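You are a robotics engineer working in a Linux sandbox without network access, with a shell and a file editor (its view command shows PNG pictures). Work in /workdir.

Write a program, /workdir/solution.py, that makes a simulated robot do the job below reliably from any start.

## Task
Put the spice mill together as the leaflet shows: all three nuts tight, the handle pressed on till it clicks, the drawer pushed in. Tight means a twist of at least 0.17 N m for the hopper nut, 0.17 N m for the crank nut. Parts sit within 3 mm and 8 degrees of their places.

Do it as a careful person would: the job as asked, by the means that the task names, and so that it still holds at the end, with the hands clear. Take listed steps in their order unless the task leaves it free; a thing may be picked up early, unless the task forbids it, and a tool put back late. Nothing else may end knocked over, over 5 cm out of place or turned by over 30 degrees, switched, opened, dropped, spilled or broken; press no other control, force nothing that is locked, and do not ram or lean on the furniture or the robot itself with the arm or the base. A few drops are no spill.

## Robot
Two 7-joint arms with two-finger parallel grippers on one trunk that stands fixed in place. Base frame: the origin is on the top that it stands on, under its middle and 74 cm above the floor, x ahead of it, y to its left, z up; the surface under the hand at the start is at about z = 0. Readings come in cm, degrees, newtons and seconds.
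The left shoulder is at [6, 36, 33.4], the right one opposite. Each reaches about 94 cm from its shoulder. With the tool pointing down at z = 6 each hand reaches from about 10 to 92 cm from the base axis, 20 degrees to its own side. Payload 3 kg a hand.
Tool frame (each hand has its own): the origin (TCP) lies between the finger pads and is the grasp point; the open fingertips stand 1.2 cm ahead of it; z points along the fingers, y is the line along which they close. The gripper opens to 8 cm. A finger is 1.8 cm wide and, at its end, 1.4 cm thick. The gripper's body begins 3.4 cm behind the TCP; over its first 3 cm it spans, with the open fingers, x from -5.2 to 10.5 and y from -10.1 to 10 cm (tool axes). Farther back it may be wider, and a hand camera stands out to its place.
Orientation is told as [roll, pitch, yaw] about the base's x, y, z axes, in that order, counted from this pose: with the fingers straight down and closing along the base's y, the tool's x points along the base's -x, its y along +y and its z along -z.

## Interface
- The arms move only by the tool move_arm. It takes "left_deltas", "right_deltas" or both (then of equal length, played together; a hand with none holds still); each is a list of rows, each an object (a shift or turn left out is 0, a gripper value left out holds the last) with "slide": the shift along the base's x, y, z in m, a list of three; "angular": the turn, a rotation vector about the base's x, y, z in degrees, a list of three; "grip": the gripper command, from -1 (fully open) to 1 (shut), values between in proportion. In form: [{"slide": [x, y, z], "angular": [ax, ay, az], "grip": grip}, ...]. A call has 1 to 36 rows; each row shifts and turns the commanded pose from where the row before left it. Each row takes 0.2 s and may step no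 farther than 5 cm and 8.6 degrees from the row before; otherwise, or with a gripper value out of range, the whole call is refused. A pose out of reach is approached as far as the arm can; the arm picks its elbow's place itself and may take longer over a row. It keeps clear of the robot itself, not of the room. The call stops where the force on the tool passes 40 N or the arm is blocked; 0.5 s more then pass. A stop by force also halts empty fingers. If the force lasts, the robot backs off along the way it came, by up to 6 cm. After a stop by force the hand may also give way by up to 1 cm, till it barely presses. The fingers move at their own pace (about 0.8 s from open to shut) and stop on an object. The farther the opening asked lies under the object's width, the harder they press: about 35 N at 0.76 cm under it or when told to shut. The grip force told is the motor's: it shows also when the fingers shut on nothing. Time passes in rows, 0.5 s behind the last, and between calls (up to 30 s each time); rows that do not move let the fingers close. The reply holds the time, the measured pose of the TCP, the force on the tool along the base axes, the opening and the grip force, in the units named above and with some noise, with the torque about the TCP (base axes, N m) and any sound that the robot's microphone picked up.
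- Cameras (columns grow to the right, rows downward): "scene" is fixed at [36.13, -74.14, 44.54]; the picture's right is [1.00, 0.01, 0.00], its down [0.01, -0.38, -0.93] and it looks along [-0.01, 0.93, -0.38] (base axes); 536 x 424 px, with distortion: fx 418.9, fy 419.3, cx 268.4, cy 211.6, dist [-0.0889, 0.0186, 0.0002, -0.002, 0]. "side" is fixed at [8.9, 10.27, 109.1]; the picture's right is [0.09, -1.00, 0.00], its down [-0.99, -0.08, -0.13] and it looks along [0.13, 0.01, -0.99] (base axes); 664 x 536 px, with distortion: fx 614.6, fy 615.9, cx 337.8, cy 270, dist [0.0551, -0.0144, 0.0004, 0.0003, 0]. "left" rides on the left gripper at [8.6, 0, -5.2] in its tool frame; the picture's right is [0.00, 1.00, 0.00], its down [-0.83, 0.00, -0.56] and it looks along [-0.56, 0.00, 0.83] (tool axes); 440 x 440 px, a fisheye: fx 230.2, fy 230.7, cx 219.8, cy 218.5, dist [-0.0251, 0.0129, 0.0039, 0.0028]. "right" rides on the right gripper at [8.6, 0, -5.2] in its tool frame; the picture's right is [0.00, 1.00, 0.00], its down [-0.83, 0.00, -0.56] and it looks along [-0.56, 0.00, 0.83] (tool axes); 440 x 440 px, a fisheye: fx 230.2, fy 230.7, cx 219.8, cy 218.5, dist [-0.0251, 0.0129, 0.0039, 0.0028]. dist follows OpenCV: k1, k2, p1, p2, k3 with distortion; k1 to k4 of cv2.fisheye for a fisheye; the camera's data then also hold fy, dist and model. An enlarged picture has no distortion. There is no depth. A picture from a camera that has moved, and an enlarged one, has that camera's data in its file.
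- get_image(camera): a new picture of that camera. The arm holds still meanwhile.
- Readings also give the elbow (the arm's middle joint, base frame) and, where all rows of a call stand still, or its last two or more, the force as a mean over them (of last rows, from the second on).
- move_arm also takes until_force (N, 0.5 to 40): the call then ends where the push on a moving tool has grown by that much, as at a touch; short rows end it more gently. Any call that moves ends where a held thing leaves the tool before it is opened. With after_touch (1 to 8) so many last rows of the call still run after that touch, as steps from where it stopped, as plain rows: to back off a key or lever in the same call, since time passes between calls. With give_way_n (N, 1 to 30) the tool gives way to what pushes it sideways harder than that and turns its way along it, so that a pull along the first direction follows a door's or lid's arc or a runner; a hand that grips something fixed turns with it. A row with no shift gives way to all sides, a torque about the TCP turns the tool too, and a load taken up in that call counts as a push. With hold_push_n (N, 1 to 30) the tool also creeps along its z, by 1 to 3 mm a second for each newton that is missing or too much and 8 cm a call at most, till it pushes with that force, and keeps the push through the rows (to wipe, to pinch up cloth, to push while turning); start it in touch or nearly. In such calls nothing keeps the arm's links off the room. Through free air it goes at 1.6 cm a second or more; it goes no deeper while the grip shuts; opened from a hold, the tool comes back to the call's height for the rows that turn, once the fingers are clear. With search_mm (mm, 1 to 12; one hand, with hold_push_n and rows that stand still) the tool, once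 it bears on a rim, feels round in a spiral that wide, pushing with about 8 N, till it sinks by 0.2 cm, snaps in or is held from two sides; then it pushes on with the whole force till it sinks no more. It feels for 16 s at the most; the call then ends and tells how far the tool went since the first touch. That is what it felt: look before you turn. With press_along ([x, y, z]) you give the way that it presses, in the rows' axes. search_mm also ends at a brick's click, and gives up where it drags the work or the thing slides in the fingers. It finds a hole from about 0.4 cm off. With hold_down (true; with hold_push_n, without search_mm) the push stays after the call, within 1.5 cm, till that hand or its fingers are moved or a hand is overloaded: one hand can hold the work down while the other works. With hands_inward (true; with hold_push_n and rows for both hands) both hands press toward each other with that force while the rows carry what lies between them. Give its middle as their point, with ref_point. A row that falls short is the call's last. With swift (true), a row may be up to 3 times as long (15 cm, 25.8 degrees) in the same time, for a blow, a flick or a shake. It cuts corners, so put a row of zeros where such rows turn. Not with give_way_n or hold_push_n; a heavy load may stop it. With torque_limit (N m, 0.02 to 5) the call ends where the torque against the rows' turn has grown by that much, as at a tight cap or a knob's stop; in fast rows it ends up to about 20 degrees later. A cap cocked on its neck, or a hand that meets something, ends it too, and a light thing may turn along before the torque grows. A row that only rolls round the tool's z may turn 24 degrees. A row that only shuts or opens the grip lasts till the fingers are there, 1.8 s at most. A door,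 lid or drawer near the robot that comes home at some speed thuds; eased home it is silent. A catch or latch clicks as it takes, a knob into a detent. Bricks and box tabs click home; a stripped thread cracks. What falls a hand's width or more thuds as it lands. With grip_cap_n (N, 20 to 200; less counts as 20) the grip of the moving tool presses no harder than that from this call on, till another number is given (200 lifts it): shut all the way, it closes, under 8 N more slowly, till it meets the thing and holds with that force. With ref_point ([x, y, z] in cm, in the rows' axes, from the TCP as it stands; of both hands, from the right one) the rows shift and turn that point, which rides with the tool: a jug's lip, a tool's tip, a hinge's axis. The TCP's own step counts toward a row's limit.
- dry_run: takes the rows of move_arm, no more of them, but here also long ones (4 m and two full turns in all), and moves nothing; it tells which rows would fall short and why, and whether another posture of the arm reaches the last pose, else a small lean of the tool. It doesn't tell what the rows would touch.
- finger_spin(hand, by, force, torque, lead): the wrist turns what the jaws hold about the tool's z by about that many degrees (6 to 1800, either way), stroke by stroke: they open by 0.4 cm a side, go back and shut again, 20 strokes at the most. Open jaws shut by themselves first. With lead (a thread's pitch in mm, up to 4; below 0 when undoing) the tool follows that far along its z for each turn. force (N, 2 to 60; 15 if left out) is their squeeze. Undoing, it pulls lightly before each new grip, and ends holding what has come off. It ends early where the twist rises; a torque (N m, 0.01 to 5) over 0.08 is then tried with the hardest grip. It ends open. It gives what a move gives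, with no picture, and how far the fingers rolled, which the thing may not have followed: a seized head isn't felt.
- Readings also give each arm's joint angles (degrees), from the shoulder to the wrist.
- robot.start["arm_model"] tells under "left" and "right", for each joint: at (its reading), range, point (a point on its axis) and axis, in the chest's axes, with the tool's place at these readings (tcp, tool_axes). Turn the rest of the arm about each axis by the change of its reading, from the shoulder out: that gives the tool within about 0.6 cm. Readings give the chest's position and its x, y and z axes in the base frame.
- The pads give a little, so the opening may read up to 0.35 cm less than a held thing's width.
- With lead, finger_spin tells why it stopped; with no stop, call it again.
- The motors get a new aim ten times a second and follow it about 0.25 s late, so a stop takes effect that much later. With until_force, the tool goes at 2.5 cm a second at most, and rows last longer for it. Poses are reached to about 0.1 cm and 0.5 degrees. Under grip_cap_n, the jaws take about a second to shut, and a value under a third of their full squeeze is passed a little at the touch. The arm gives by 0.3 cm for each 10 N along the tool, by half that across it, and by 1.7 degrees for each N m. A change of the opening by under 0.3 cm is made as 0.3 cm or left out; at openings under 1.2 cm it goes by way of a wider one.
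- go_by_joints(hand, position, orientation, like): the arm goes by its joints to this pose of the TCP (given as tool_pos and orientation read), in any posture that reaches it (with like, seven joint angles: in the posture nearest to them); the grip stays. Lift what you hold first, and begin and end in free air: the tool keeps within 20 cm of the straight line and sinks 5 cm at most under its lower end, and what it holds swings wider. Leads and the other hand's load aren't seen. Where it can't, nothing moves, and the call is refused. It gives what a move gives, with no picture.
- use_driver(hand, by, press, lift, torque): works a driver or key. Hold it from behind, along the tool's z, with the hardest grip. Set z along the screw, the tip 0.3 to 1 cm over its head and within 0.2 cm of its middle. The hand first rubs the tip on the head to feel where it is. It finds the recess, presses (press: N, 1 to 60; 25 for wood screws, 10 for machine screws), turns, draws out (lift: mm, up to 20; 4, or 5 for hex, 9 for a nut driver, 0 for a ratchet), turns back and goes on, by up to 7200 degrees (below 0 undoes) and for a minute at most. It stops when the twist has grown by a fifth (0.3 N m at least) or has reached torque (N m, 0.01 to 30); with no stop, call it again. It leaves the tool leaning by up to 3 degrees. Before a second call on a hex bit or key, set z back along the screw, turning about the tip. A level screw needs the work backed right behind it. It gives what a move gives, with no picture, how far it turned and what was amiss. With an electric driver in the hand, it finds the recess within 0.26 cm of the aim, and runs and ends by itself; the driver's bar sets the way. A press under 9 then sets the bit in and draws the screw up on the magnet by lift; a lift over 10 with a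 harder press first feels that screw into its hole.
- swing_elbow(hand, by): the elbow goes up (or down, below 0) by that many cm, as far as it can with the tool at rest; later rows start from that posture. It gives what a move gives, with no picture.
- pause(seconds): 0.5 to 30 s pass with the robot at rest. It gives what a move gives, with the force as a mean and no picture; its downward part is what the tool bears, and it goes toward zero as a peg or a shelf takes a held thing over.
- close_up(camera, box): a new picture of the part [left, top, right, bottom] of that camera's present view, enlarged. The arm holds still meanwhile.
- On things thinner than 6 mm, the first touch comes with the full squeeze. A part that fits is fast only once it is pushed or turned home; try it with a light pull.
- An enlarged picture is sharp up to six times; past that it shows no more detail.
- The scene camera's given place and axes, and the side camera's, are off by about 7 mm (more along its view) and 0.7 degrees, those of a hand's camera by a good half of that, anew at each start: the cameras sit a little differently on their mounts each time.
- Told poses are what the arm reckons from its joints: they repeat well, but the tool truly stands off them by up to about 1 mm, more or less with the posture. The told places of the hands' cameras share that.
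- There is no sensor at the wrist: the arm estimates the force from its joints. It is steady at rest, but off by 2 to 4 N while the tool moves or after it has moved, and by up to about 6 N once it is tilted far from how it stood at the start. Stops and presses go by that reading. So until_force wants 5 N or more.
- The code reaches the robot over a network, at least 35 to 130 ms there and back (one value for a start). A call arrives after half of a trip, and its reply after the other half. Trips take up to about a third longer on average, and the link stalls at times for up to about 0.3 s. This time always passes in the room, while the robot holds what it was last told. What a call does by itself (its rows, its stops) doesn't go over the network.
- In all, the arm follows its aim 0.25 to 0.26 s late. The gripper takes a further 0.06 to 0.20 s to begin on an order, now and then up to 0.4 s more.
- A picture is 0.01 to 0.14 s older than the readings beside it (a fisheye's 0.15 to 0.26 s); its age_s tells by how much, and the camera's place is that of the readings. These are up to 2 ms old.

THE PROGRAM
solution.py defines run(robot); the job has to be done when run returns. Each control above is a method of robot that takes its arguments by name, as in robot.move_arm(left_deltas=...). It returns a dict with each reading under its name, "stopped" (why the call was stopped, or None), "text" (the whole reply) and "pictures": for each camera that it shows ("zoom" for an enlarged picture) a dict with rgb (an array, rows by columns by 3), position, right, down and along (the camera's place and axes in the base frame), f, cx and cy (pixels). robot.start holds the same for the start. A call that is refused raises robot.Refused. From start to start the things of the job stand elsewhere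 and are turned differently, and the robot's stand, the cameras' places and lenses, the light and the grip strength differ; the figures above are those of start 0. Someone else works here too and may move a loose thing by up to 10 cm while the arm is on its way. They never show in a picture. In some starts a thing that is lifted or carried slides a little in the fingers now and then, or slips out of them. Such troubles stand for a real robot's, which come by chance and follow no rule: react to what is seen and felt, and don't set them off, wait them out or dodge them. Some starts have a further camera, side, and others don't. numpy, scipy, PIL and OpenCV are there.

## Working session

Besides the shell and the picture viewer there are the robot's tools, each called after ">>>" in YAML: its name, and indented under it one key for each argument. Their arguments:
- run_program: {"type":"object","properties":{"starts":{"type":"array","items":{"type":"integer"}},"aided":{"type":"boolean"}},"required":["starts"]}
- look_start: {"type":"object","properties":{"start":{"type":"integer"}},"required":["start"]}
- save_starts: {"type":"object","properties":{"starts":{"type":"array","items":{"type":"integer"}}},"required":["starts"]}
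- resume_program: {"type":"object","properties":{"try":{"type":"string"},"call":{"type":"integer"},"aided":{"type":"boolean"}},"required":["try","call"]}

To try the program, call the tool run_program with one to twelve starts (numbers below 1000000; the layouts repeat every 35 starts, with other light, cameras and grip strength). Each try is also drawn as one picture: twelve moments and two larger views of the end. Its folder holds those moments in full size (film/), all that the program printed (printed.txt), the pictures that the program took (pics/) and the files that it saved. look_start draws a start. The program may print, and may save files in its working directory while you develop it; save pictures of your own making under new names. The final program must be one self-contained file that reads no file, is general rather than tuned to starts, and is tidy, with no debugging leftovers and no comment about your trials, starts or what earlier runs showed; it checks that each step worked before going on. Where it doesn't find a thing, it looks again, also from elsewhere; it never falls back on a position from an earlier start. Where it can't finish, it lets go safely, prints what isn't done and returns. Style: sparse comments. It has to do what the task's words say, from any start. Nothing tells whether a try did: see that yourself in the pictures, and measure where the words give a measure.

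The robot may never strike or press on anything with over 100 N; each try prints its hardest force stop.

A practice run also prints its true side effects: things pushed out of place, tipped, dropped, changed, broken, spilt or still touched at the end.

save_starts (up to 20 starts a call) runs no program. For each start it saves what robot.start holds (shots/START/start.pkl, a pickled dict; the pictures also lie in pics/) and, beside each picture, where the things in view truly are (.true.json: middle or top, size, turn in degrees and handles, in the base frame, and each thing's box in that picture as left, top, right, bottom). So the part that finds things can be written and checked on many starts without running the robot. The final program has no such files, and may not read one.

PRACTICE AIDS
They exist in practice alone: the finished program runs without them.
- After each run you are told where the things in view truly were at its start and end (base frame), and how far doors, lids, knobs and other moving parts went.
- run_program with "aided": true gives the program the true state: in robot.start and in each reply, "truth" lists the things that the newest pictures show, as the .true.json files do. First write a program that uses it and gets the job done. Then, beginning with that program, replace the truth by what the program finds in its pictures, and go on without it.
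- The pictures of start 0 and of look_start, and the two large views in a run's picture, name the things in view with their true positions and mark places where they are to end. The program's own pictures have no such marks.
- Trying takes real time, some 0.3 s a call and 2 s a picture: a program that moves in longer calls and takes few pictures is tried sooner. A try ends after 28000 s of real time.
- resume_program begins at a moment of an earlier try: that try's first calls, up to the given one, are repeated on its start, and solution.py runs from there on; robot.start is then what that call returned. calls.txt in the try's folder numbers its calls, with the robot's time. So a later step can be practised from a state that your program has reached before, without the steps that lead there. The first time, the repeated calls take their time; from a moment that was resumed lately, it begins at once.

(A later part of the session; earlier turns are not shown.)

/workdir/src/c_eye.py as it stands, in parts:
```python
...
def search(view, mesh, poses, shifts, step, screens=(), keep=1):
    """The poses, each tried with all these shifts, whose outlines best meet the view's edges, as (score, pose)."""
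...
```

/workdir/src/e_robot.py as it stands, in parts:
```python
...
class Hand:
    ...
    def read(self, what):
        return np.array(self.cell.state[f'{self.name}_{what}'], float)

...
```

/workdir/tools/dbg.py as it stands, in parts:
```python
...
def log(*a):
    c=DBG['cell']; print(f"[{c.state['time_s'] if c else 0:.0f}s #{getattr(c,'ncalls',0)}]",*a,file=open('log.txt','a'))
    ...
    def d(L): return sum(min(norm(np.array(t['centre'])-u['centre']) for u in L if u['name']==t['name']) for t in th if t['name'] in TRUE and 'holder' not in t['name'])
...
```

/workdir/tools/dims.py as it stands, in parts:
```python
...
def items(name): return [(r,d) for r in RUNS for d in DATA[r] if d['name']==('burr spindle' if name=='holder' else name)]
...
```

```bash
cd /workdir; grep -H -E "fit plan drawer" runs/04[4-8]*/log.txt | cut -c1-150; for s in runs/048_start*; do echo "== $s"; sed -n '/STEP drawer/,$p' $s/log.txt | grep -E "showing|sight case|pecked|closed|offset|TRUE|FAILED" | cut -c1-150; done; cat tools/x_8.py
```

```text
runs/048_start0/log.txt:[1142s #890] fit plan drawer right 0.77 1.74 [ 0.   -2.05  1.7 ] ypr[90.  0.  0.]
runs/048_start11/log.txt:[1404s #1060] fit plan drawer left 1.69 1.74 [ 0.   -2.14  1.69] ypr[-90.  15.   0.]
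runs/048_start16/log.txt:[1394s #1033] fit plan drawer right 0.54 1.74 [ 0.   -2.22  1.69] ypr[-90.  30.   0.]
runs/048_start2/log.txt:[1569s #1073] fit plan drawer left 2.75 1.74 [-0.   -2.14  1.69] ypr[-90.  15.   0.]
runs/048_start2/log.txt:[1729s #1229] fit plan drawer left 0.78 1.74 [ 0.   -2.14  1.69] ypr[ 90. -15.   0.]
runs/048_start23/log.txt:[1332s #1037] fit plan drawer left 1.66 1.74 [ 0.   -2.14  1.69] ypr[-90.  15.   0.]
runs/048_start4/log.txt:[1487s #1120] fit plan drawer left 1.96 1.74 [-0.   -2.14  1.69] ypr[-90.  15.   0.]
== runs/048_start0
[1164s #908] showing 0.0
[1169s #912] sight case 0.67 [34.22 10.84 -0.  ] ypr[-87.9   0.    0. ] moved [-0.04  0.1  -0.  ] ypr[-0.1  0.   0. ]
[1174s #917] showing 0.0
[1183s #926] pecked 0 0 [-1.15 -0.11  0.02] pos[17.26, 10.05, 2.69] o[0.2, -1.6, 1.4] F[1.4, 1.4, -0.8] M[-0.08, 0.17, -0.05] w1.68 g34.7
[1189s #933] pecked 0.22 0.0 [-1.14 -0.24 -0.02] pos[17.27, 9.92, 2.65] o[0.0, -1.7, 1.4] F[0.1, 0.2, -1.0] M[-0.04, 0.14, -0.09] w1.68 g34.9
[1194s #938] pecked 0.11 0.19 [-1.15 -0.08 -0.21] pos[17.26, 10.08, 2.46] o[0.1, -1.6, 1.4] F[1.1, 0.6, -0.3] M[-0.07, 0.16, -0.02] w1.68 g35.2
[1202s #945] pecked -0.11 0.19 [ 0.14  0.11 -0.17] pos[18.55, 10.27, 2.5] o[0.1, -1.6, 1.4] F[0.6, 1.3, 0.1] M[-0.22, -0.05, 0.05] w1.68 g35.0
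[1206s #949]   TRUE mill drawer rel [ 0.02 -8.01  2.9 ] yaw 0 tilt 2 [0.7, 5.1]
[1223s #955] closed -0.032925758557077384 pos[24.29, 10.69, 3.58] o[-0.1, 45.0, 167.6] F[-1.1, 3.7, -0.5] M[0.33, -0.19, 0.08] w0.0 g27.0 [-0.11 -9.9 
[1228s #960] sight case 0.73 [34.07 10.97  0.02] ypr[-87.8   0.    0. ] moved [-0.14 -0.15  0.02] ypr[0. 0. 0.]
[1228s #961] offset drawer 0.66 [0.1  0.09 0.01] ypr[ 0.4  0.6 -1.5]
[1228s #962]   TRUE mill drawer rel [ 0.12 -2.21  2.9 ] yaw 0 tilt 0 [1.0, 4.9]
== runs/048_start11
[1428s #1078] showing 0.05
[1432s #1082] sight case 0.72 [31.84 -6.47  0.02] ypr[-64.   0.   0.] moved [-0.11  0.09  0.02] ypr[0.2 0.  0. ]
[1440s #1090] showing 0.202
[1441s #1092] sight case 0.68 [31.84 -6.6   0.04] ypr[-64.1   0.    0. ] moved [ 0.12 -0.05  0.02] ypr[-0.1  0.   0. ]
[1450s #1100] pecked 0 0 [0.14 0.13 0.05] pos[17.83, -13.3, 3.06] o[-0.1, 15.5, -154.8] F[1.5, 1.8, -1.6] M[0.0, 0.33, 0.03] w1.67 g28.0
[1455s #1104]   TRUE mill drawer rel [-0.06 -7.7   2.9 ] yaw 0 tilt 2 [0.7, 5.1]
[1467s #1109] closed -0.07988209702309418 pos[22.99, -10.85, 3.54] o[-0.1, 45.0, -154.4] F[2.2, 0.9, -1.1] M[0.1, 0.35, 0.05] w0.0 g21.7 [ 0.   -9.74 
[1472s #1114] sight case 0.78 [31.76 -6.52  0.01] ypr[-64.3   0.    0. ] moved [-0.11 -0.04 -0.03] ypr[-0.1  0.   0. ]
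[1472s #1115] offset drawer 0.69 [-0.01  0.12  0.01] ypr[-0.1  0.1 -0.9]
[1472s #1116]   TRUE mill drawer rel [ 0.01 -2.1   2.9 ] yaw 0 tilt 0 [1.0, 4.9]
== runs/048_start16
[1415s #1052] showing 0.14
[1415s #1053] sight case 0.7 [ 29.18 -17.48  -0.01] ypr[91.1  0.   0. ] moved [-0.02 -0.18 -0.02] ypr[0.4 0.  0. ]
[1420s #1059] showing 0.27
[1421s #1061] sight case 0.71 [ 29.1  -17.53   0.08] ypr[91.1  0.   0. ] moved [-0.05  0.08  0.09] ypr[0. 0. 0.]
[1428s #1066] pecked 0 0 [-0.09  0.08 -0.07] pos[45.0, -17.09, 2.92] o[0.4, 29.8, 1.5] F[0.7, 2.4, -0.6] M[-0.32, 0.05, 0.22] w1.66 g25.8
[1433s #1070]   TRUE mill drawer rel [-0.04 -7.8   2.9 ] yaw 0 tilt 2 [0.7, 5.1]
[1446s #1075] closed -0.01701096055989206 pos[38.86, -17.2, 3.68] o[-0.3, 45.5, 0.8] F[1.1, 1.8, 0.2] M[-0.1, -0.03, 0.27] w0.0 g20.2 [ 0.   -9.75  3.
[1451s #1080] sight case 0.82 [ 29.05 -17.54   0.01] ypr[91.2  0.   0. ] moved [-0.02  0.05 -0.07] ypr[0.1 0.  0. ]
[1451s #1081] offset drawer 0.67 [-0.02  0.12  0.01] ypr[-0.4 -0.1 -0.5]
[1451s #1082]   TRUE mill drawer rel [-0.04 -2.1   2.9 ] yaw 0 tilt 0 [1.0, 4.9]
== runs/048_start2
[1591s #1092] showing 0.046
[1596s #1096] sight case 0.57 [27.14 17.23  0.  ] ypr[117.5   0.    0. ] moved [-0.04  0.03  0.  ] ypr[-0.7  0.   0. ]
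[1602s #1101] showing 0.198
[1603s #1103] sight case 0.53 [26.88 17.47 -0.  ] ypr[117.8   0.    0. ] moved [ 0.33  0.12 -0.  ] ypr[0.3 0.  0. ]
[1612s #1113] pecked 0 0 [ 1.29  0.63 -0.01] pos[42.0, 25.45, 2.77] o[0.4, 15.0, 28.1] F[2.8, 1.4, -1.7] M[-0.25, 0.34, -0.12] w1.66 g24.9
[1616s #1117] pecked 0.22 0.0 [1.16 0.77 0.09] pos[41.87, 25.59, 2.87] o[0.3, 14.8, 28.0] F[4.2, 2.6, -1.6] M[-0.45, 0.37, -0.12] w1.66 g24.5
[1622s #1122] pecked 0.11 0.19 [ 1.17  0.69 -0.19] pos[41.88, 25.51, 2.59] o[0.8, 14.8, 28.1] F[4.0, 2.2, -0.3] M[-0.27, 0.21, 0.04] w1.66 g25.0
[1627s #1127] pecked -0.11 0.19 [ 1.24  0.52 -0.15] pos[41.95, 25.34, 2.63] o[0.3, 14.9, 28.0] F[2.5, 0.1, 0.4] M[-0.26, 0.23, -0.23] w1.66 g25.1
[1634s #1134] pecked -0.22 0.0 [1.26 0.44 0.03] pos[41.97, 25.26, 2.81] o[0.5, 15.3, 28.4] F[2.3, 1.8, -0.8] M[-0.36, 0.26, -0.16] w1.66 g25.1
[1637s #1137] pecked -0.11 -0.19 [1.19 0.46 0.17] pos[41.9, 25.28, 2.95] o[0.4, 15.1, 27.8] F[3.3, 1.7, -1.3] M[-0.29, 0.37, -0.17] w1.66 g25.6
[1641s #1140] pecked 0.11 -0.19 [1.11 0.64 0.29] pos[41.82, 25.46, 3.07] o[0.2, 14.6, 28.0] F[2.0, 1.1, -2.3] M[-0.27, 0.2, -0.21] w1.66 g25.4
[1645s #1144] pecked 0 0 [1.08 0.54 0.04] pos[41.79, 25.36, 2.82] o[0.3, 14.7, 28.0] F[2.1, 1.3, -1.9] M[-0.1, 0.14, 0.05] w1.66 g25.3
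[1649s #1148] pecked 0.42 0.0 [0.9  0.88 0.08] pos[41.61, 25.7, 2.86] o[0.4, 14.9, 28.0] F[2.5, 1.1, -0.2] M[-0.45, 0.19, -0.12] w1.66 g25.0
[1656s #1155] pecked 0.3 0.3 [ 0.97  0.77 -0.24] pos[41.68, 25.59, 2.54] o[0.5, 15.0, 28.0] F[2.5, 1.2, -2.0] M[-0.4, 0.31, -0.19] w1.66 g25.2
[1659s #1158] pecked 0.0 0.42 [ 1.08  0.55 -0.38] pos[41.79, 25.37, 2.4] o[0.3, 14.6, 28.0] F[3.2, 3.1, -0.5] M[-0.23, 0.38, 0.12] w1.66 g24.6
[1663s #1162] pecked -0.3 0.3 [ 1.56  0.49 -0.32] pos[42.27, 25.31, 2.46] o[0.4, 15.1, 28.0] F[2.6, 2.8, 1.3] M[-0.53, 0.37, 0.03] w1.66 g24.9
[1669s #1169] pecked -0.42 0.0 [1.64 0.38 0.01] pos[42.35, 25.2, 2.79] o[0.5, 14.9, 28.1] F[4.4, 1.4, -1.8] M[-0.26, 0.61, -0.1] w1.66 g24.9
[1676s #1176] pecked -0.3 -0.3 [1.56 0.48 0.24] pos[42.27, 25.3, 3.02] o[0.5, 14.8, 28.1] F[3.7, 1.6, -0.5] M[-0.52, 0.46, -0.16] w1.66 g24.1
[1682s #1183] pecked -0.0 -0.42 [1.44 0.74 0.38] pos[42.15, 25.56, 3.16] o[0.5, 15.3, 28.1] F[3.6, 1.2, -0.5] M[-0.37, 0.52, -0.07] w1.66 g25.3
[1688s #1189] pecked 0.3 -0.3 [1.28 1.03 0.34] pos[41.99, 25.85, 3.12] o[0.4, 14.9, 28.2] F[2.5, 1.6, -1.9] M[-0.36, 0.15, -0.09] w1.66 g25.5
[1689s #1190] FAILED the drawer does not go in
[1707s #1206] showing 0.054
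[1707s #1208] FAILED the drawer is not seen well in the fingers
[1755s #1248] showing 0.03
[1761s #1252] sight case 0.71 [27.04 17.25 -0.02] ypr[118.2   0.    0. ] moved [ 0.02  0.06 -0.02] ypr[0. 0. 0.]
[1768s #1258] showing 0.028
[1774s #1263] pecked 0 0 [ 0.81  0.46 -0.05] pos[42.04, 25.33, 2.63] o[-0.1, -16.3, -151.5] F[2.0, 1.3, -1.7] M[-0.23, 0.17, -0.24] w1.66 g24.8
[1778s #1267] pecked 0.22 0.0 [0.75 0.6  0.05] pos[41.98, 25.47, 2.73] o[0.0, -15.8, -151.4] F[3.2, 0.5, -0.8] M[-0.27, 0.3, -0.25] w1.66 g25.0
[1782s #1270] pecked 0.11 0.19 [ 0.77  0.44 -0.09] pos[42.0, 25.31, 2.59] o[-0.1, -16.2, -151.4] F[1.7, -0.4, -0.5] M[-0.05, 0.18, -0.14] w1.66 g24.4
[1785s #1273] pecked -0.11 0.19 [ 0.82  0.37 -0.22] pos[42.05, 25.24, 2.46] o[0.0, -15.8, -151.4] F[3.7, 1.8, -1.1] M[-0.39, 0.28, -0.03] w1.66 g24.6
[1792s #1280] pecked -0.22 0.0 [ 1.01  0.25 -0.03] pos[42.24, 25.12, 2.65] o[0.3, -16.0, -151.8] F[3.0, 2.0, -1.2] M[-0.39, 0.47, -0.21] w1.66 g24.7
[1797s #1285] pecked -0.11 -0.19 [0.91 0.41 0.2 ] pos[42.14, 25.28, 2.88] o[-0.1, -15.9, -151.3] F[2.0, 0.6, -1.4] M[-0.11, 0.21, 0.0] w1.66 g24.7
[1800s #1288] pecked 0.11 -0.19 [0.78 0.63 0.21] pos[42.01, 25.5, 2.89] o[0.2, -16.1, -151.6] F[2.0, 1.7, 0.2] M[-0.2, 0.12, -0.05] w1.66 g25.4
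[1807s #1295] pecked 0 0 [0.72 0.36 0.03] pos[41.95, 25.23, 2.71] o[0.1, -16.3, -151.2] F[1.8, 0.3, 0.8] M[-0.27, 0.23, -0.12] w1.66 g25.0
[1813s #1300] pecked 0.42 0.0 [ 0.47  0.73 -0.01] pos[41.7, 25.6, 2.67] o[0.2, -16.1, -151.3] F[1.7, 0.2, -0.3] M[-0.23, 0.15, -0.11] w1.66 g25.3
[1819s #1307] pecked 0.3 0.3 [ 0.58  0.56 -0.26] pos[41.81, 25.43, 2.42] o[0.2, -16.1, -151.4] F[3.2, 0.7, -0.3] M[-0.3, 0.23, 0.0] w1.66 g25.5
[1824s #1312] pecked 0.0 0.42 [ 0.69  0.4  -0.44] pos[41.92, 25.27, 2.24] o[0.2, -16.0, -151.3] F[3.7, 1.2, -1.6] M[-0.14, 0.5, -0.09] w1.66 g24.6
[1829s #1316] pecked -0.3 0.3 [ 0.74  0.02 -0.25] pos[41.97, 24.89, 2.43] o[-0.4, -16.1, -151.4] F[2.8, -0.4, -0.3] M[-0.28, 0.35, -0.09] w1.66 g24.5
[1833s #1320] pecked -0.42 0.0 [ 1.15  0.17 -0.03] pos[42.38, 25.04, 2.65] o[0.1, -16.1, -151.4] F[2.1, 1.4, -0.7] M[-0.42, 0.13, -0.12] w1.66 g25.4
[1838s #1325] pecked -0.3 -0.3 [1.05 0.26 0.29] pos[42.28, 25.13, 2.97] o[-0.2, -15.9, -151.1] F[2.9, 1.3, -1.2] M[-0.38, 0.33, -0.23] w1.66 g24.9
[1843s #1331] pecked -0.0 -0.42 [0.94 0.48 0.36] pos[42.17, 25.35, 3.04] o[0.1, -15.9, -151.2] F[4.8, 1.6, -0.2] M[-0.25, 0.47, -0.16] w1.66 g25.0
[1847s #1334] pecked 0.3 -0.3 [0.79 0.81 0.32] pos[42.02, 25.68, 3.0] o[0.1, -15.9, -151.7] F[2.9, 0.6, -0.6] M[-0.09, 0.21, -0.05] w1.66 g24.9
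[1848s #1335] FAILED the drawer does not go in
[1868s #1349] showing 0.026
[1872s #1354] showing 0.048
[1881s #1364] pecked 0 0 [0.69 0.38 0.06] pos[42.03, 25.33, 2.79] o[0.5, -16.1, -149.0] F[2.7, 2.4, -1.2] M[-0.18, 0.01, 0.01] w1.66 g24.4
[1885s #1367] pecked 0.22 0.0 [0.6  0.51 0.01] pos[41.94, 25.46, 2.74] o[0.5, -16.1, -149.1] F[3.4, 2.4, -1.3] M[-0.35, 0.32, -0.08] w1.66 g25.7
[1889s #1371] pecked 0.11 0.19 [ 0.66  0.4  -0.19] pos[42.0, 25.35, 2.54] o[1.2, -15.8, -149.2] F[3.0, 0.2, 0.1] M[0.11, 0.35, -0.1] w1.66 g24.9
[1894s #1375] pecked -0.11 0.19 [-0.11 -0.1  -0.21] pos[41.23, 24.85, 2.52] o[0.5, -16.1, -149.0] F[3.5, 0.6, -1.1] M[-0.31, 0.39, 0.04] w1.66 g24.7
[1899s #1379]   TRUE mill drawer rel [-0.02 -8.14  2.9 ] yaw 0 tilt 3 [0.7, 5.1]
[1916s #1385] closed 0.14178780476687594 pos[35.63, 21.86, 3.46] o[-0.1, 44.5, 28.3] F[9.7, 5.4, -1.5] M[-0.34, 0.47, -0.08] w0.0 g19.7 [-0.   -9.75  
[1922s #1390] sight case 0.77 [27.05 17.29 -0.03] ypr[118.3   0.    0. ] moved [ 0.04  0.11 -0.03] ypr[0.1 0.  0. ]
[1922s #1391] offset drawer 0.68 [0.   0.09 0.02] ypr[-0.1  0.  -1.5]
[1922s #1392]   TRUE mill drawer rel [-0.1 -2.1  2.9] yaw 0 tilt 0 [1.0, 4.9]
== runs/048_start23
[1353s #1055] showing 0.042
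[1357s #1059] sight case 0.56 [ 40.35 -14.13   0.  ] ypr[-83.1   0.    0. ] moved [0.09 0.2  0.02] ypr[-0.1  0.   0. ]
[1366s #1069] showing 0.188
[1368s #1071] sight case 0.54 [ 40.24 -14.03  -0.01] ypr[-82.   0.   0.] moved [-0.12 -0.1  -0.02] ypr[1.1 0.  0. ]
[1377s #1081] pecked 0 0 [ 0.22 -0.01 -0.03] pos[24.86, -16.04, 2.62] o[-0.4, 16.0, -172.6] F[-2.1, 1.1, -0.3] M[-0.3, -0.14, -0.18] w1.65 g37.5
[1382s #1085]   TRUE mill drawer rel [ 0.07 -7.67  2.9 ] yaw 1 tilt 2 [0.7, 5.1]
[1395s #1091] closed -0.11062544708497767 pos[30.46, -15.28, 3.45] o[-0.2, 46.5, -172.6] F[-10.6, -1.4, -0.1] M[-0.05, 0.01, -0.21] w0.0 g28.5 [-0.   
[1400s #1096] sight case 0.75 [ 40.26 -13.92   0.04] ypr[-82.8   0.    0. ] moved [-0.1   0.03  0.06] ypr[-0.8  0.   0. ]
[1400s #1097] offset drawer 0.58 [0.03 0.14 0.02] ypr[ 0.1  0.  -1.3]
[1400s #1098]   TRUE mill drawer rel [ 0.04 -2.12  2.9 ] yaw 0 tilt 0 [1.0, 4.9]
== runs/048_start4
[1511s #1140] showing 0.05
[1516s #1144] sight case 0.61 [36.15  0.32  0.02] ypr[-87.9   0.    0. ] moved [ 0.07 -0.02  0.02] ypr[-0.1  0.   0. ]
[1522s #1149] showing 0.178
[1524s #1151] sight case 0.7 [36.16  0.45  0.01] ypr[-87.9   0.    0. ] moved [-0.14  0.01 -0.02] ypr[0. 0. 0.]
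[1534s #1163] pecked 0 0 [-1.38 -0.09 -0.03] pos[18.91, -0.23, 2.76] o[-0.2, 14.6, -178.3] F[0.2, 0.6, 1.2] M[-0.26, 0.09, 0.04] w1.68 g25.8
[1538s #1166] pecked 0.22 0.0 [-1.35 -0.26 -0.07] pos[18.94, -0.4, 2.72] o[-0.2, 14.6, -178.9] F[-0.7, -0.1, 1.1] M[-0.23, -0.01, 0.05] w1.68 g26.0
[1543s #1169] pecked 0.11 0.19 [ 0.12 -0.07 -0.16] pos[20.41, -0.21, 2.63] o[-0.2, 14.6, -178.3] F[-1.2, -1.5, 0.7] M[-0.18, -0.01, 0.05] w1.68 g26.3
[1548s #1173]   TRUE mill drawer rel [ 0.03 -7.61  2.9 ] yaw 0 tilt 2 [0.7, 5.1]
[1560s #1178] closed -0.02713895239533278 pos[26.25, -0.24, 3.54] o[-0.2, 43.8, -163.4] F[-0.9, 0.8, 2.5] M[-0.59, 0.16, -0.14] w0.0 g20.4 [ 0.11 -9.9
[1566s #1183] sight case 0.84 [36.14  0.19 -0.08] ypr[-87.9   0.    0. ] moved [ 0.26 -0.03 -0.08] ypr[0. 0. 0.]
[1566s #1184] offset drawer 0.66 [-0.07  0.15 -0.01] ypr[ 0.  -0.6  0.2]
[1566s #1185]   TRUE mill drawer rel [-0.08 -2.2   2.9 ] yaw 0 tilt 0 [1.0, 4.9]
def clear_lane(cell, part):
    pose = cell.case.pose
    reserved = [block(pose @ at(0, -13, 3), (6, 8, 3))]
    for p in cell.loose:
        if p.kind not in (DRAWER, SPINDLE) and gap(reserved, p.points) < 1.5:
            put_aside(cell, p, reserved)
STEPS[1:-1]=[('lane','case',clear_lane)]
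```

```bash
cd /workdir; cat src/d_parts.py | sed -n '1,400p' | grep -n -i -E "drawer|FRONT|SILL|MILL|CASE" | cut -c1-200; cat tools/dbg.py | head -120
```

```text
3:# Each part's frame has its origin on its axis, level with its foot. Fronts face -y.
5:CASE_TOP, BEARING, STUD_X, STUD_TOP, FRONT, SILL = 8.6, 6.42, 7.2, 10.5, -5.49, 1.0
9:def on_front(half_width, low, high):
10:    return apply(at(0, FRONT, roll=90), lifted(oblong(half_width, (high - low) / 2, y=(high + low) / 2), 0))
13:def case_mesh():
14:    corner = heading((8.65, -FRONT))
16:    body = polygon(angles, [(0, 8.65), (90, -FRONT), (180, 8.65), (270, -FRONT)])
18:    wood = stack((0.9 * body, SILL), (body, SILL), (body, CASE_TOP), (pocket * 1.043, CASE_TOP),
19:                 (pocket, CASE_TOP - 0.1), (pocket, 6.9), (bore, 6.9), (bore, 5.5))
20:    studs = [lathe((0.3, CASE_TOP), (0.3, STUD_TOP - 0.1), (0.22, STUD_TOP), (0, STUD_TOP), x=x, count=16)
23:                marks=[lifted(circle(0.48), BEARING), lifted(pocket, CASE_TOP - 0.1),
24:                       on_front(4.28, SILL, 4.55), on_front(4.0, 4.95, 6.55)])
56:def drawer_mesh():
125:CASE = Kind('case', WALNUT, case_mesh(),
126:            [slab(9.5, 6.6, 0, SILL), slab(8.7, 5.5, 0, CASE_TOP), post(0.3, 8, STUD_TOP, STUD_X),
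155:DRAWER = Kind('drawer', BEECH, drawer_mesh(),
161:MILL = Kind('mill', WALNUT, CASE.mesh.joined(HOPPER.mesh, at(z=CASE_TOP)),
162:            CASE.blocks + [post(3.6, 8, 13.1), post(1.3, 8, 17.2), slab(8.5, 1.3, 8, 10.5),
169:    """A thing on the table; once it is fitted, seat is its pose on the case."""

# ---- debugging (not in the final build)
import pickle, time, warnings
warnings.filterwarnings('ignore',message='Gimbal')
np.set_printoptions(suppress=True,linewidth=200)
DBG=dict(n=0,cell=None,save=True)
def fmt(T): return f"{T[:3,3].round(2)} ypr{(Rotation.from_matrix(T[:3,:3]).as_euler('ZYX',degrees=True).round(1)+0)}"
def log(*a):
    c=DBG['cell']; print(f"[{c.state['time_s'] if c else 0:.0f}s #{getattr(c,'ncalls',0)}]",*a,file=open('log.txt','a'))
def overlay(v,items,screens=(),scale=1.0):
    g=np.clip(np.log(.5)/np.log(np.clip(np.median(v.rgb)/255,.05,.9)),.55,1.2)
    im=cv2.resize((255*(v.rgb[:,:,::-1]/255.)**g).astype(np.uint8),None,fx=scale,fy=scale,interpolation=cv2.INTER_CUBIC)
    for (mesh,T),col in zip(items,itertools.cycle([(255,255,0),(255,0,255),(0,255,0)])):
        p,_=traced(v,mesh,T,screens,130)
        for u in (v.project(apply(T,p))+.5)*scale-.5: cv2.circle(im,tuple((u*16).round().astype(int)),12,col,-1,cv2.LINE_AA,4)
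    return im
def dbg(name,v,items=(),screens=(),**more):
    if not DBG['save']: return
    DBG['n']+=1; name=f"d{DBG['n']:03d}_{name.replace(' ','_')}"
    cv2.imwrite(name+'.png',overlay(v,items,screens))
    d=dict(rgb=v.rgb,told=v.told,mount=v.mount,focal=v.focal,centre=v.centre,lens=v.lens,dist=v.dist,poses=[T for _,T in items],**more)
    pickle.dump(d,open(name+'.pkl','wb'))
def mkview(d,mount=None):
    T=d['told']; return View(dict(rgb=d['rgb'],position=T[:3,3],right=T[:3,0],down=T[:3,1],along=T[:3,2],f=d['focal'][0],fy=d['focal'][1],cx=d['centre'][0],cy=d['centre'][1],model=d.get('lens'),dist=d.get('dist')),d.get('mount',np.eye(4)) if mount is None else mount)
def brief(r,h):
    t=[l for l in r['text'].splitlines() if not l.startswith(('left_','right_','chest','time_s','stops so far')) and 'joints allow' not in l]
    return f"pos{r[h+'_tool_pos']} o{r[h+'_orientation']} F{r[h+'_force']} M{r[h+'_moment']} w{r[h+'_width']} g{r[h+'_grip_force']}"
TRUE={'spice mill case':(CASE,at()),'mill hopper':(HOPPER,at()),'burr spindle':(SPINDLE,at(z=.8)),'spindle holder':(HOLDER,at()),'burr ring':(RING,at()),'spindle collar':(COLLAR,at()),'hopper nut':(NUT,at()),'crank nut':(CAP,at()),'crank handle':(HANDLE,at(-1.75,0,1.4,pitch=94)),'mill crank':(CRANK,at(-3.58)),'mill drawer':(DRAWER,at(0,-3.3)),'mill leaflet':(LEAFLET,at(0,-9.6))}
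def true_parts(things):
    P={}
    for t in things:
        k,o=TRUE[t['name']]; n=k.name if k.name not in P else k.name+' 2'
        P[n]=Part(k,at(*t['centre'][:2],0,t['yaw'])@o)
    if 'holder' not in P and 'spindle' in P: P['holder']=Part(HOLDER,P['spindle'].pose@at(z=-.8))
    return P
def dbg_call(cell,control,arguments,reply):
    DBG['cell']=cell; cell.ncalls=getattr(cell,'ncalls',0)+1
    if 'left_tool_pos' in reply:
        t=[l for l in reply['text'].splitlines() if not l.startswith(('left_','right_','chest','time_s','stops so far')) and 'joints allow' not in l]
        if t: log(control,'says',t)
    true_things(cell)
    if 'truth' in reply: DBG['truth']=reply['truth']['things'] if isinstance(reply['truth'],dict) else reply['truth']; moved(cell,DBG['truth'])
def watch(c):
    if 'truth' in DBG and DBG.get('watch',True): c.call('get_image',camera='scene')
def moved(c,things):
    for t in things:
        k=TRUE.get(t['name'],(0,))[0]; ps=[p for p in c.parts.values() if p.kind is k and p.pose is not None]
        if not ps or any(h.held in ps for h in c.hands) or (t['centre'][2]>5.5 and k not in(SPINDLE,LEAFLET)) or any(p.seat is not None for p in ps if k is not NUT): continue
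        d=min(norm((p.middle if k is not LEAFLET else apply(p.pose,(0,9.6,13.3)))[:2]-t['centre'][:2]) for p in ps); key=(t['name'],round(d/3))
        if d>1.6 and key not in DBG.setdefault('seen',set()):
            DBG['seen'].add(key); log('MOVED',t['name'],round(d,1),t['centre'],t['yaw'],t['tilt'],[h.pose[:3,3].round().tolist() for h in c.hands])
def tlog(c,*parts):
    """true places in the case frame (aided runs)"""
    if 'truth' not in DBG: return
    c.call('get_image',camera='scene'); th=DBG['truth']
    cs=[t for t in th if t['name']=='spice mill case']
    for t in th:
        if any(TRUE.get(t['name'],(0,))[0] is p.kind and norm(p.middle-t['centre'])<6 for p in parts):
            C=at(*cs[0]['centre'][:2],0,cs[0]['yaw']) if cs else c.case.pose
            log('  TRUE',t['name'],'rel',apply(inv(C),t['centre']).round(2),'yaw',round(wrap(t['yaw']-yaw_of(C))),'tilt',t['tilt'],t['foot_top_z'])
KINDS={k.name:k for k in (CASE,HOLDER,SPINDLE,RING,HOPPER,NUT,COLLAR,CRANK,CAP,HANDLE,DRAWER,LEAFLET)}
def checkpoint(c,name):
    if not DBG['save']: return
    c.call('pause',seconds=.5); c.model=getattr(c,'model',None) or {k:c.robot.start[k] for k in('arm_model','chest position')}
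    d=dict(model=c.model,lenses={n:dict(rgb=np.zeros((2,2,3),np.uint8),size=v.size,told=v.told,focal=v.focal,centre=v.centre,lens=v.lens,dist=v.dist) for n,v in c.lenses.items()},
           parts={n:(p.kind.name,p.pose,p.seat) for n,p in c.parts.items()},ncalls=c.ncalls,
           hands=[(h.mount,h.home,next((n for n,p in c.parts.items() if p is h.held),None),h.grasp,h.span) for h in c.hands])
    pickle.dump(d,open(f'ck_{name}.pkl','wb')); log('CHECKPOINT',name)
def make_cell(robot):
    if RESUME is None:
        c=Cell(robot); c.model={k:robot.start[k] for k in('arm_model','chest position')}; return c
    import base64; d=pickle.loads(base64.b64decode(RESUME))
    robot.start.update(d['model']); robot.start['pictures']={}
    c=Cell(robot); c.model=d['model']; c.ncalls=d['ncalls']
    for n,l in d['lenses'].items(): c.lenses[n]=mkview(l); c.lenses[n].size=l['size']
    for n,(k,pose,seat) in d['parts'].items(): c.parts[n]=Part(KINDS[k],pose); c.parts[n].seat=seat
    if c.parts['hopper'].seat is not None: c.case.mesh=MILL.mesh
    for p in c.parts.values():
        if p.kind in(NUT,CAP) and p.seat is not None: p.to_turn=0
    for h,(h.mount,h.home,held,h.grasp,h.span) in zip(c.hands,d['hands']): h.held=c.parts.get(held)
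    return c
def layout_truth(robot):
    th=robot.start['truth']; th=th['things'] if isinstance(th,dict) else th
    def d(L): return sum(min(norm(np.array(t['centre'])-u['centre']) for u in L if u['name']==t['name']) for t in th if t['name'] in TRUE and 'holder' not in t['name'])
    k=min(LAYOUTS,key=lambda k:d(LAYOUTS[k])); log('layout',k,round(d(LAYOUTS[k]),1)); return LAYOUTS[k]
LAYOUTS=None
RESUME=None
def true_things(c):
    if not hasattr(c,'things'):
        c.things=layout_truth(c.robot) if 'truth' in c.robot.start and LAYOUTS else []
    return c.things
def dbg_found(o,part,view,first,score,pose):
    if pose is None: return
    c=o.hand.cell; k=part.kind; ok=o.suits(k,pose) if k not in(LEAFLET,) else None
    ps=[p for p in true_parts(true_things(c)).values() if p.kind is k]; err=''
    if ps:
        p=min(ps,key=lambda p:norm(p.middle-apply(pose,k.middle))); d=norm(p.middle-apply(pose,k.middle))
        a=abs(wrap(yaw_of(pose)-yaw_of(p.pose),k.period)) if k.period else angle_between(pose[:3,2],p.pose[:3,2])
        err=f"{'RIGHT' if d<1.5 else 'FALSE'} off {d:.1f} turned {a:.0f}"
    log('found',k.name,round(first,2),round(score,2),ok,np.round(DBG.get('shares',0),2),err,pose[:2,3].round())
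    dbg('far '+k.name,view,[(k.mesh,pose)],o.hand.screens,kind=k.name,tool=o.hand.pose,w=o.hand.width,err=err,score=score)
def dbg_survey(c):
    c.model={k:c.robot.start[k] for k in('arm_model','chest position')}
    T=true_parts(true_things(c)); out=[]
    for n,p in c.parts.items():
        ts=[t for t in T.values() if t.kind is p.kind]
        if not ts: continue
        t=min(ts,key=lambda t:norm(t.middle-p.middle)); k=p.kind; d=norm(t.middle-p.middle)
        a=abs(wrap(yaw_of(t.pose)-yaw_of(p.pose),k.period)) if k.period else angle_between(t.pose[:3,2],p.pose[:3,2])
        if d>.4 or a>5: out.append(f'{n} {d:.1f} {a:.0f}')
    log('SURVEY',out); checkpoint(c,'cal')
def dbg_held(part):
    ts=[t for t in DBG.get('truth',()) if TRUE.get(t['name'],(0,))[0] is part.kind]
    if not ts: return ''
    t=min(ts,key=lambda t:norm(part.middle-t['centre']))
    return f"err {norm(part.middle-t['centre']):.1f} tilt {t['tilt']}/{angle_between(part.pose[:3,2],Z):.0f}"
```

```bash
cd /workdir; python3 - <<'E'
import re,glob,collections
rows=collections.defaultdict(list)
for f in sorted(glob.glob('runs/048*/log.txt')):
    step=None; L=open(f).read().splitlines()
    for i,l in enumerate(L):
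        if 'STEP' in l: step=l.split('STEP ')[1]
        m=re.search(r'showing ([\d.]+)',l)
        if m:
            n=next((x for x in L[i+1:i+3] if 'sight' in x),None)
            if n:
                s=re.search(r'sight (\w+) ([\d.]+).*moved \[([^\]]*)\]',n); v=[float(x) for x in s.group(3).split()]
                rows[step].append(f"{float(m.group(1)):.2f}/{s.group(2)}/{(v[0]**2+v[1]**2)**.5:.2f}")
            else: rows[step].append(f"{float(m.group(1)):.2f}/-")
for k,v in rows.items(): print(k,' '.join(v))
E
grep -h lowered runs/048*/log.txt | awk '{print $6}' | tr -d ']' | sort -n | tr '\n' ' '; sed -n '120,200p' src/d_parts.py
```

```text
spindle in its bearing 0.34/0.79/0.15 0.30/0.77/0.11 0.43/0.84/0.11 0.39/0.8/0.06 0.52/0.78/0.02 0.50/0.77/0.02 0.28/0.78/0.03 0.22/0.72/0.02 0.53/0.79/0.07 0.48/0.77/0.03 0.27/0.74/0.17 0.22/0.73/0.05
burr ring in its pocket 0.19/0.7/0.06 0.13/0.7/0.05 0.18/0.7/0.02 0.15/0.6/0.09 0.18/0.7/0.08 0.15/0.6/0.01 0.19/0.69/0.02 0.16/0.65/0.07 0.17/0.67/0.02 0.14/0.68/0.04 0.19/0.67/0.06 0.13/0.57/0.08
hopper on the case 0.37/0.83/0.07 0.30/0.77/0.04 0.07/- 0.07/- 0.06/0.77/0.13 0.07/- 0.07/0.7/0.08 0.07/- 0.07/0.66/0.02 0.07/- 0.18/0.72/0.05 0.15/0.7/0.04
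first hopper nut tight 0.28/0.71/0.09 0.22/0.68/0.01 0.33/0.75/0.11 0.32/0.74/0.01 0.28/0.68/0.15 0.22/0.64/0.04 0.35/0.77/0.01 0.26/0.73/0.01 0.27/0.72/0.16 0.23/0.7/0.02 0.40/0.79/0.07 0.28/0.73/0.09
second hopper nut tight 0.27/0.61/0.25 0.24/0.61/0.03 0.27/0.7/0.14 0.24/0.66/0.05 0.40/0.76/0.06 0.28/0.76/0.01 0.28/0.68/0.05 0.22/0.62/0.04 0.26/0.62/0.13 0.24/0.6/0.01 0.23/0.73/0.11 0.21/0.69/0.03
collar on the spindle 0.42/0.83/0.09 0.40/0.8/0.03 0.25/0.78/0.10 0.25/0.77/0.03 0.29/0.77/0.04 0.27/0.76/0.02 0.26/0.7/0.14 0.24/0.68/0.04 0.30/0.7/0.08 0.27/0.66/0.07 0.30/0.69/0.08 0.28/0.7/0.07 0.42/0.75/0.01 0.40/0.72/0.05 0.26/0.76/0.07 0.24/0.76/0.04
crank on the square 0.26/0.77/0.07 0.24/0.75/0.06 0.48/0.73/0.16 0.47/0.71/0.04 0.25/0.75/0.04 0.22/0.68/0.02 0.27/0.69/0.05 0.23/0.64/0.02 0.40/0.68/0.09 0.38/0.68/0.08 0.34/0.73/0.09 0.33/0.74/0.00
crank nut tight 0.29/0.64/0.19 0.30/0.66/0.06 0.42/0.75/0.13 0.41/0.74/0.05 0.30/0.73/0.08 0.28/0.69/0.01 0.31/0.72/0.04 0.30/0.67/0.02 0.48/0.77/0.05 0.48/0.76/0.04 0.49/0.76/0.10 0.48/0.76/0.02
handle pressed on 0.31/0.71/0.38 0.37/0.74/0.20 0.37/0.76/0.40 0.43/0.72/0.04 0.33/0.69/0.17 0.42/0.69/0.06 0.34/0.73/0.22 0.35/0.71/0.09 0.37/0.68/0.26 0.40/0.62/0.05 0.38/0.65/0.19 0.42/0.69/0.06
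drawer pushed in 0.00/0.67/0.11 0.00/- 0.05/- 0.20/0.68/0.13 0.14/0.7/0.18 0.27/0.71/0.09 0.05/0.57/0.05 0.20/0.53/0.35 0.05/- 0.03/0.71/0.06 0.03/- 0.03/- 0.05/- 0.04/0.56/0.22 0.19/0.54/0.16 0.05/0.61/0.07 0.18/0.7/0.14
-0.15 -0.09 -0.07 -0.05 -0.05 -0.04 -0.03 -0.03 -0.03 -0.03 -0.02 -0.02 -0.01 -0.01 -0.01 -0.01 -0.01 -0.01 -0. 0. 0. 0.01 0.01 0.02 0.02 0.02 0.02 0.02 0.03 0.06 0.06 0.07 0.08 0.08 0.08 0.08 0.09 0.14 0.15 0.18 0.21 0.21 0.46 0.49 0.59 0.7 0.75 0.77 1.81 1.92 Tint = collections.namedtuple('Tint', 'red yellow bright share')
WALNUT, BEECH, RED = Tint(0.29, 0.2, 0, 0.25), Tint(0.16, 0.26, 0.4, 0.55), Tint(0.7, 0.03, 0.3, 0.15)
BRASS, GREEN = Tint(0.2, 0.66, 2, 0.2), Tint(-0.42, 0.3, 0, 0.5)
STEEL, IRON, BLACK = Tint(0, 0, 2, 0.8), Tint(0, 0, -0.3, 0.35), Tint(0, 0, -0.6, 0.5)

CASE = Kind('case', WALNUT, case_mesh(),
            [slab(9.5, 6.6, 0, SILL), slab(8.7, 5.5, 0, CASE_TOP), post(0.3, 8, STUD_TOP, STUD_X),
             post(0.3, 8, STUD_TOP, -STUD_X)], sure=0.3)
HOLDER = Kind('holder', BEECH, Mesh(prism(oblong(3, 3), 0, 1.8)), [slab(3, 3, 0, 1.8)], period=90)
SPINDLE = Kind('spindle', STEEL, spindle_mesh(), [post(1.3, 1, 3), post(0.5, 0, 9), post(0.35, 9, 10.8)],
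               [(0, 0, 1.5, 1.5)] + bead((0, 0, 4), (0, 0, 10), 0.7, 4), 90,
               across(1.0, 7.65, range(0, 360, 30)), rests=[(96.3, 0)], sure=0.33)
RING = Kind('burr ring', IRON, ring_mesh(), [post(2.4, 0, 2.4)], [(*p, 1.2, 1.2) for p in circle(1.3, count=6)], 60,
            across(4.2, 2.35, range(30, 360, 60)), across(4.8, 1.2, range(0, 360, 60)) + endwise(2.4),
            [(90, 0), (180, 0)])
HOPPER = Kind('hopper', RED, hopper_mesh(), [slab(8.7, 1.9, 0, 0.5), slab(5.5, 2.8, 0, 0.5), post(3.6, 0, 4.5)],
              [(0, 0, 3.3, 3.3)] + [(x, y, 1, 1) for x in (-7.8, -5.5, 5.5, 7.8) for y in (-1, 1)], 180,
              across(1.8, 4.3, (0, 180)) + across(7.0, 4.4), rests=[(0, 99.5), (180, 0)], play=0.9)
NUT = Kind('hopper nut', BRASS, washer(1.25, 0.32, 1.3, 0.07), [post(1.25, 0, 1.3)], [(0, 0, 1.2, 1.2)], 0,
           across(2.4, 1.0), across(2.4, 1.5) + endwise(1.3), [(90, 0)])
COLLAR = Kind('collar', GREEN, washer(1.2, 0.535, 1.1, 0.06), [post(1.2, 0, 1.1)], [(0, 0, 1.2, 1.2)], 0,
              across(2.35, 1.0), endwise(1.1), [(90, 0)])
CRANK = Kind('crank', STEEL, crank_mesh(), [slab(4.65, 0.9, 0, 0.8, 3.6), post(0.4, 0, 2.4, STUD_X)],
             bead((-0.2, 0, 0.9), (7.4, 0, 0.9), 0.9, 6), 360, across(1.78, 1.0, (0, 180), x=1.6),
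             [(at(x, 0, 0.5, yaw), 1.78) for x in (0.2, 4, 6) for yaw in (0, 180)]
             + [(at(4, 0, 0.39, roll=roll), 0.78) for roll in (90, -90)],
             [(0, 90), (0, -90), (-11.4, 180)], sure=0.35)
CAP = Kind('crank nut', BLACK, Mesh(lathe((0, 1.4), (0.32, 1.4), (0.32, 0), (1.23, 0), (1.23, 1.24), (1.11, 1.68),
                                   (0.65, 1.9), (0, 2.0)), marks=[lifted(circle(1.11), 1.68)]),
           [post(1.25, 0, 2)], [(0, 0, 1.25, 1.25)], 0, across(2.4, 1.0), across(2.35, 2.2) + endwise(2.0),
           [(90, 0), (180, 0)])
HANDLE = Kind('handle', BEECH, Mesh(lathe((0, 1.7), (0.41, 1.7), (0.41, 0), (0.95, 0), (1.19, 0.8), (1.295, 1.9),
                                   (1.28, 2.97), (0.76, 3.47), (0, 3.49))),
              [post(1.3, 0, 3.5)], [(0, 0, 1.2, 1.15), (0, 0, 2.3, 1.25)], 0,
              across(2.6, 2.3), endwise(3.5), [(94, 0), (180, 0)])
DRAWER = Kind('drawer', BEECH, drawer_mesh(),
              [slab(4.2, 4.8, 0, 3.4, y=4.7), slab(4.8, 0.45, 0, 3.8, y=-0.45), slab(0.9, 1, 1, 2.8, y=-1.9)],
              [(x, y, 1.8, 1.8) for x in (-3, 0, 3) for y in (0.5, 3, 5.5, 8)], 360,
              across(1.74, 1.35, (90, 270), y=-2.15) + across(0.4, 2.3, (90, 270), 4.03, 2.3)
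              + across(0.4, 2.3, (90, 270), -4.03, 2.3), across(0.4, 2.3, (0, 180), 0, 9.28), [(90, 0), (-90, 0), (180, 0)],
              sure=0.33)
MILL = Kind('mill', WALNUT, CASE.mesh.joined(HOPPER.mesh, at(z=CASE_TOP)),
            CASE.blocks + [post(3.6, 8, 13.1), post(1.3, 8, 17.2), slab(8.5, 1.3, 8, 10.5),
                           slab(4.2, 0.9, 14.3, 15.2, 4), post(1.35, 15, 18.6, STUD_X)])
LEAFLET = Kind('leaflet', WALNUT, leaflet_mesh(),
               [block(SHEET @ at(0, 15.2, -1), (21.5, 15.8, 1.4)), slab(15, 5, 0, 12, y=15)])


class Part:
    """A thing on the table; once it is fitted, seat is its pose on the case."""

    def __init__(self, kind, pose=None):
        self.kind, self.mesh, self.pose, self.seat = kind, kind.mesh, pose, None
        self.tried, self.to_turn, self.pushes, self.tumbled = [], 0, 0, False

    def grudge(self, hand, grasp):
        """An extra cost for grasps like those already tried."""
        return sum(0.4 for h, g in self.tried if h is hand and norm(turn_between(g, grasp)) < 25)

    @property
    def rests(self):
        """The ways it may lie on the table, the likeliest first."""
        usual = self.kind.rests[self.kind in (SPINDLE, HANDLE)]
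        return [usual] + [rest for rest in self.kind.rests if rest is not usual and self.tumbled and self.kind is not SPINDLE]

    @property
    def middle(self):
        return apply(self.pose, self.kind.middle)

    @property
    def points(self):
        return apply(self.pose, self.kind.mesh.points)

    @property
    def blocks(self):
        return [(self.pose @ T, half, rounding) for T, half, rounding in self.kind.blocks]


def gripper_mesh(width):
    fingers = [prism(oblong(hx, hy, y=side * (width / 2 + y)), low, high) for side in (-1, 1)
               for hx, hy, y, low, high in ((1.0, 0.72, 0.66, -0.7, 1.25), (1.15, 0.8, 1.5, -1.8, -0.6), (1.2, 1.0, 1.9, -4, -1.7))]
```

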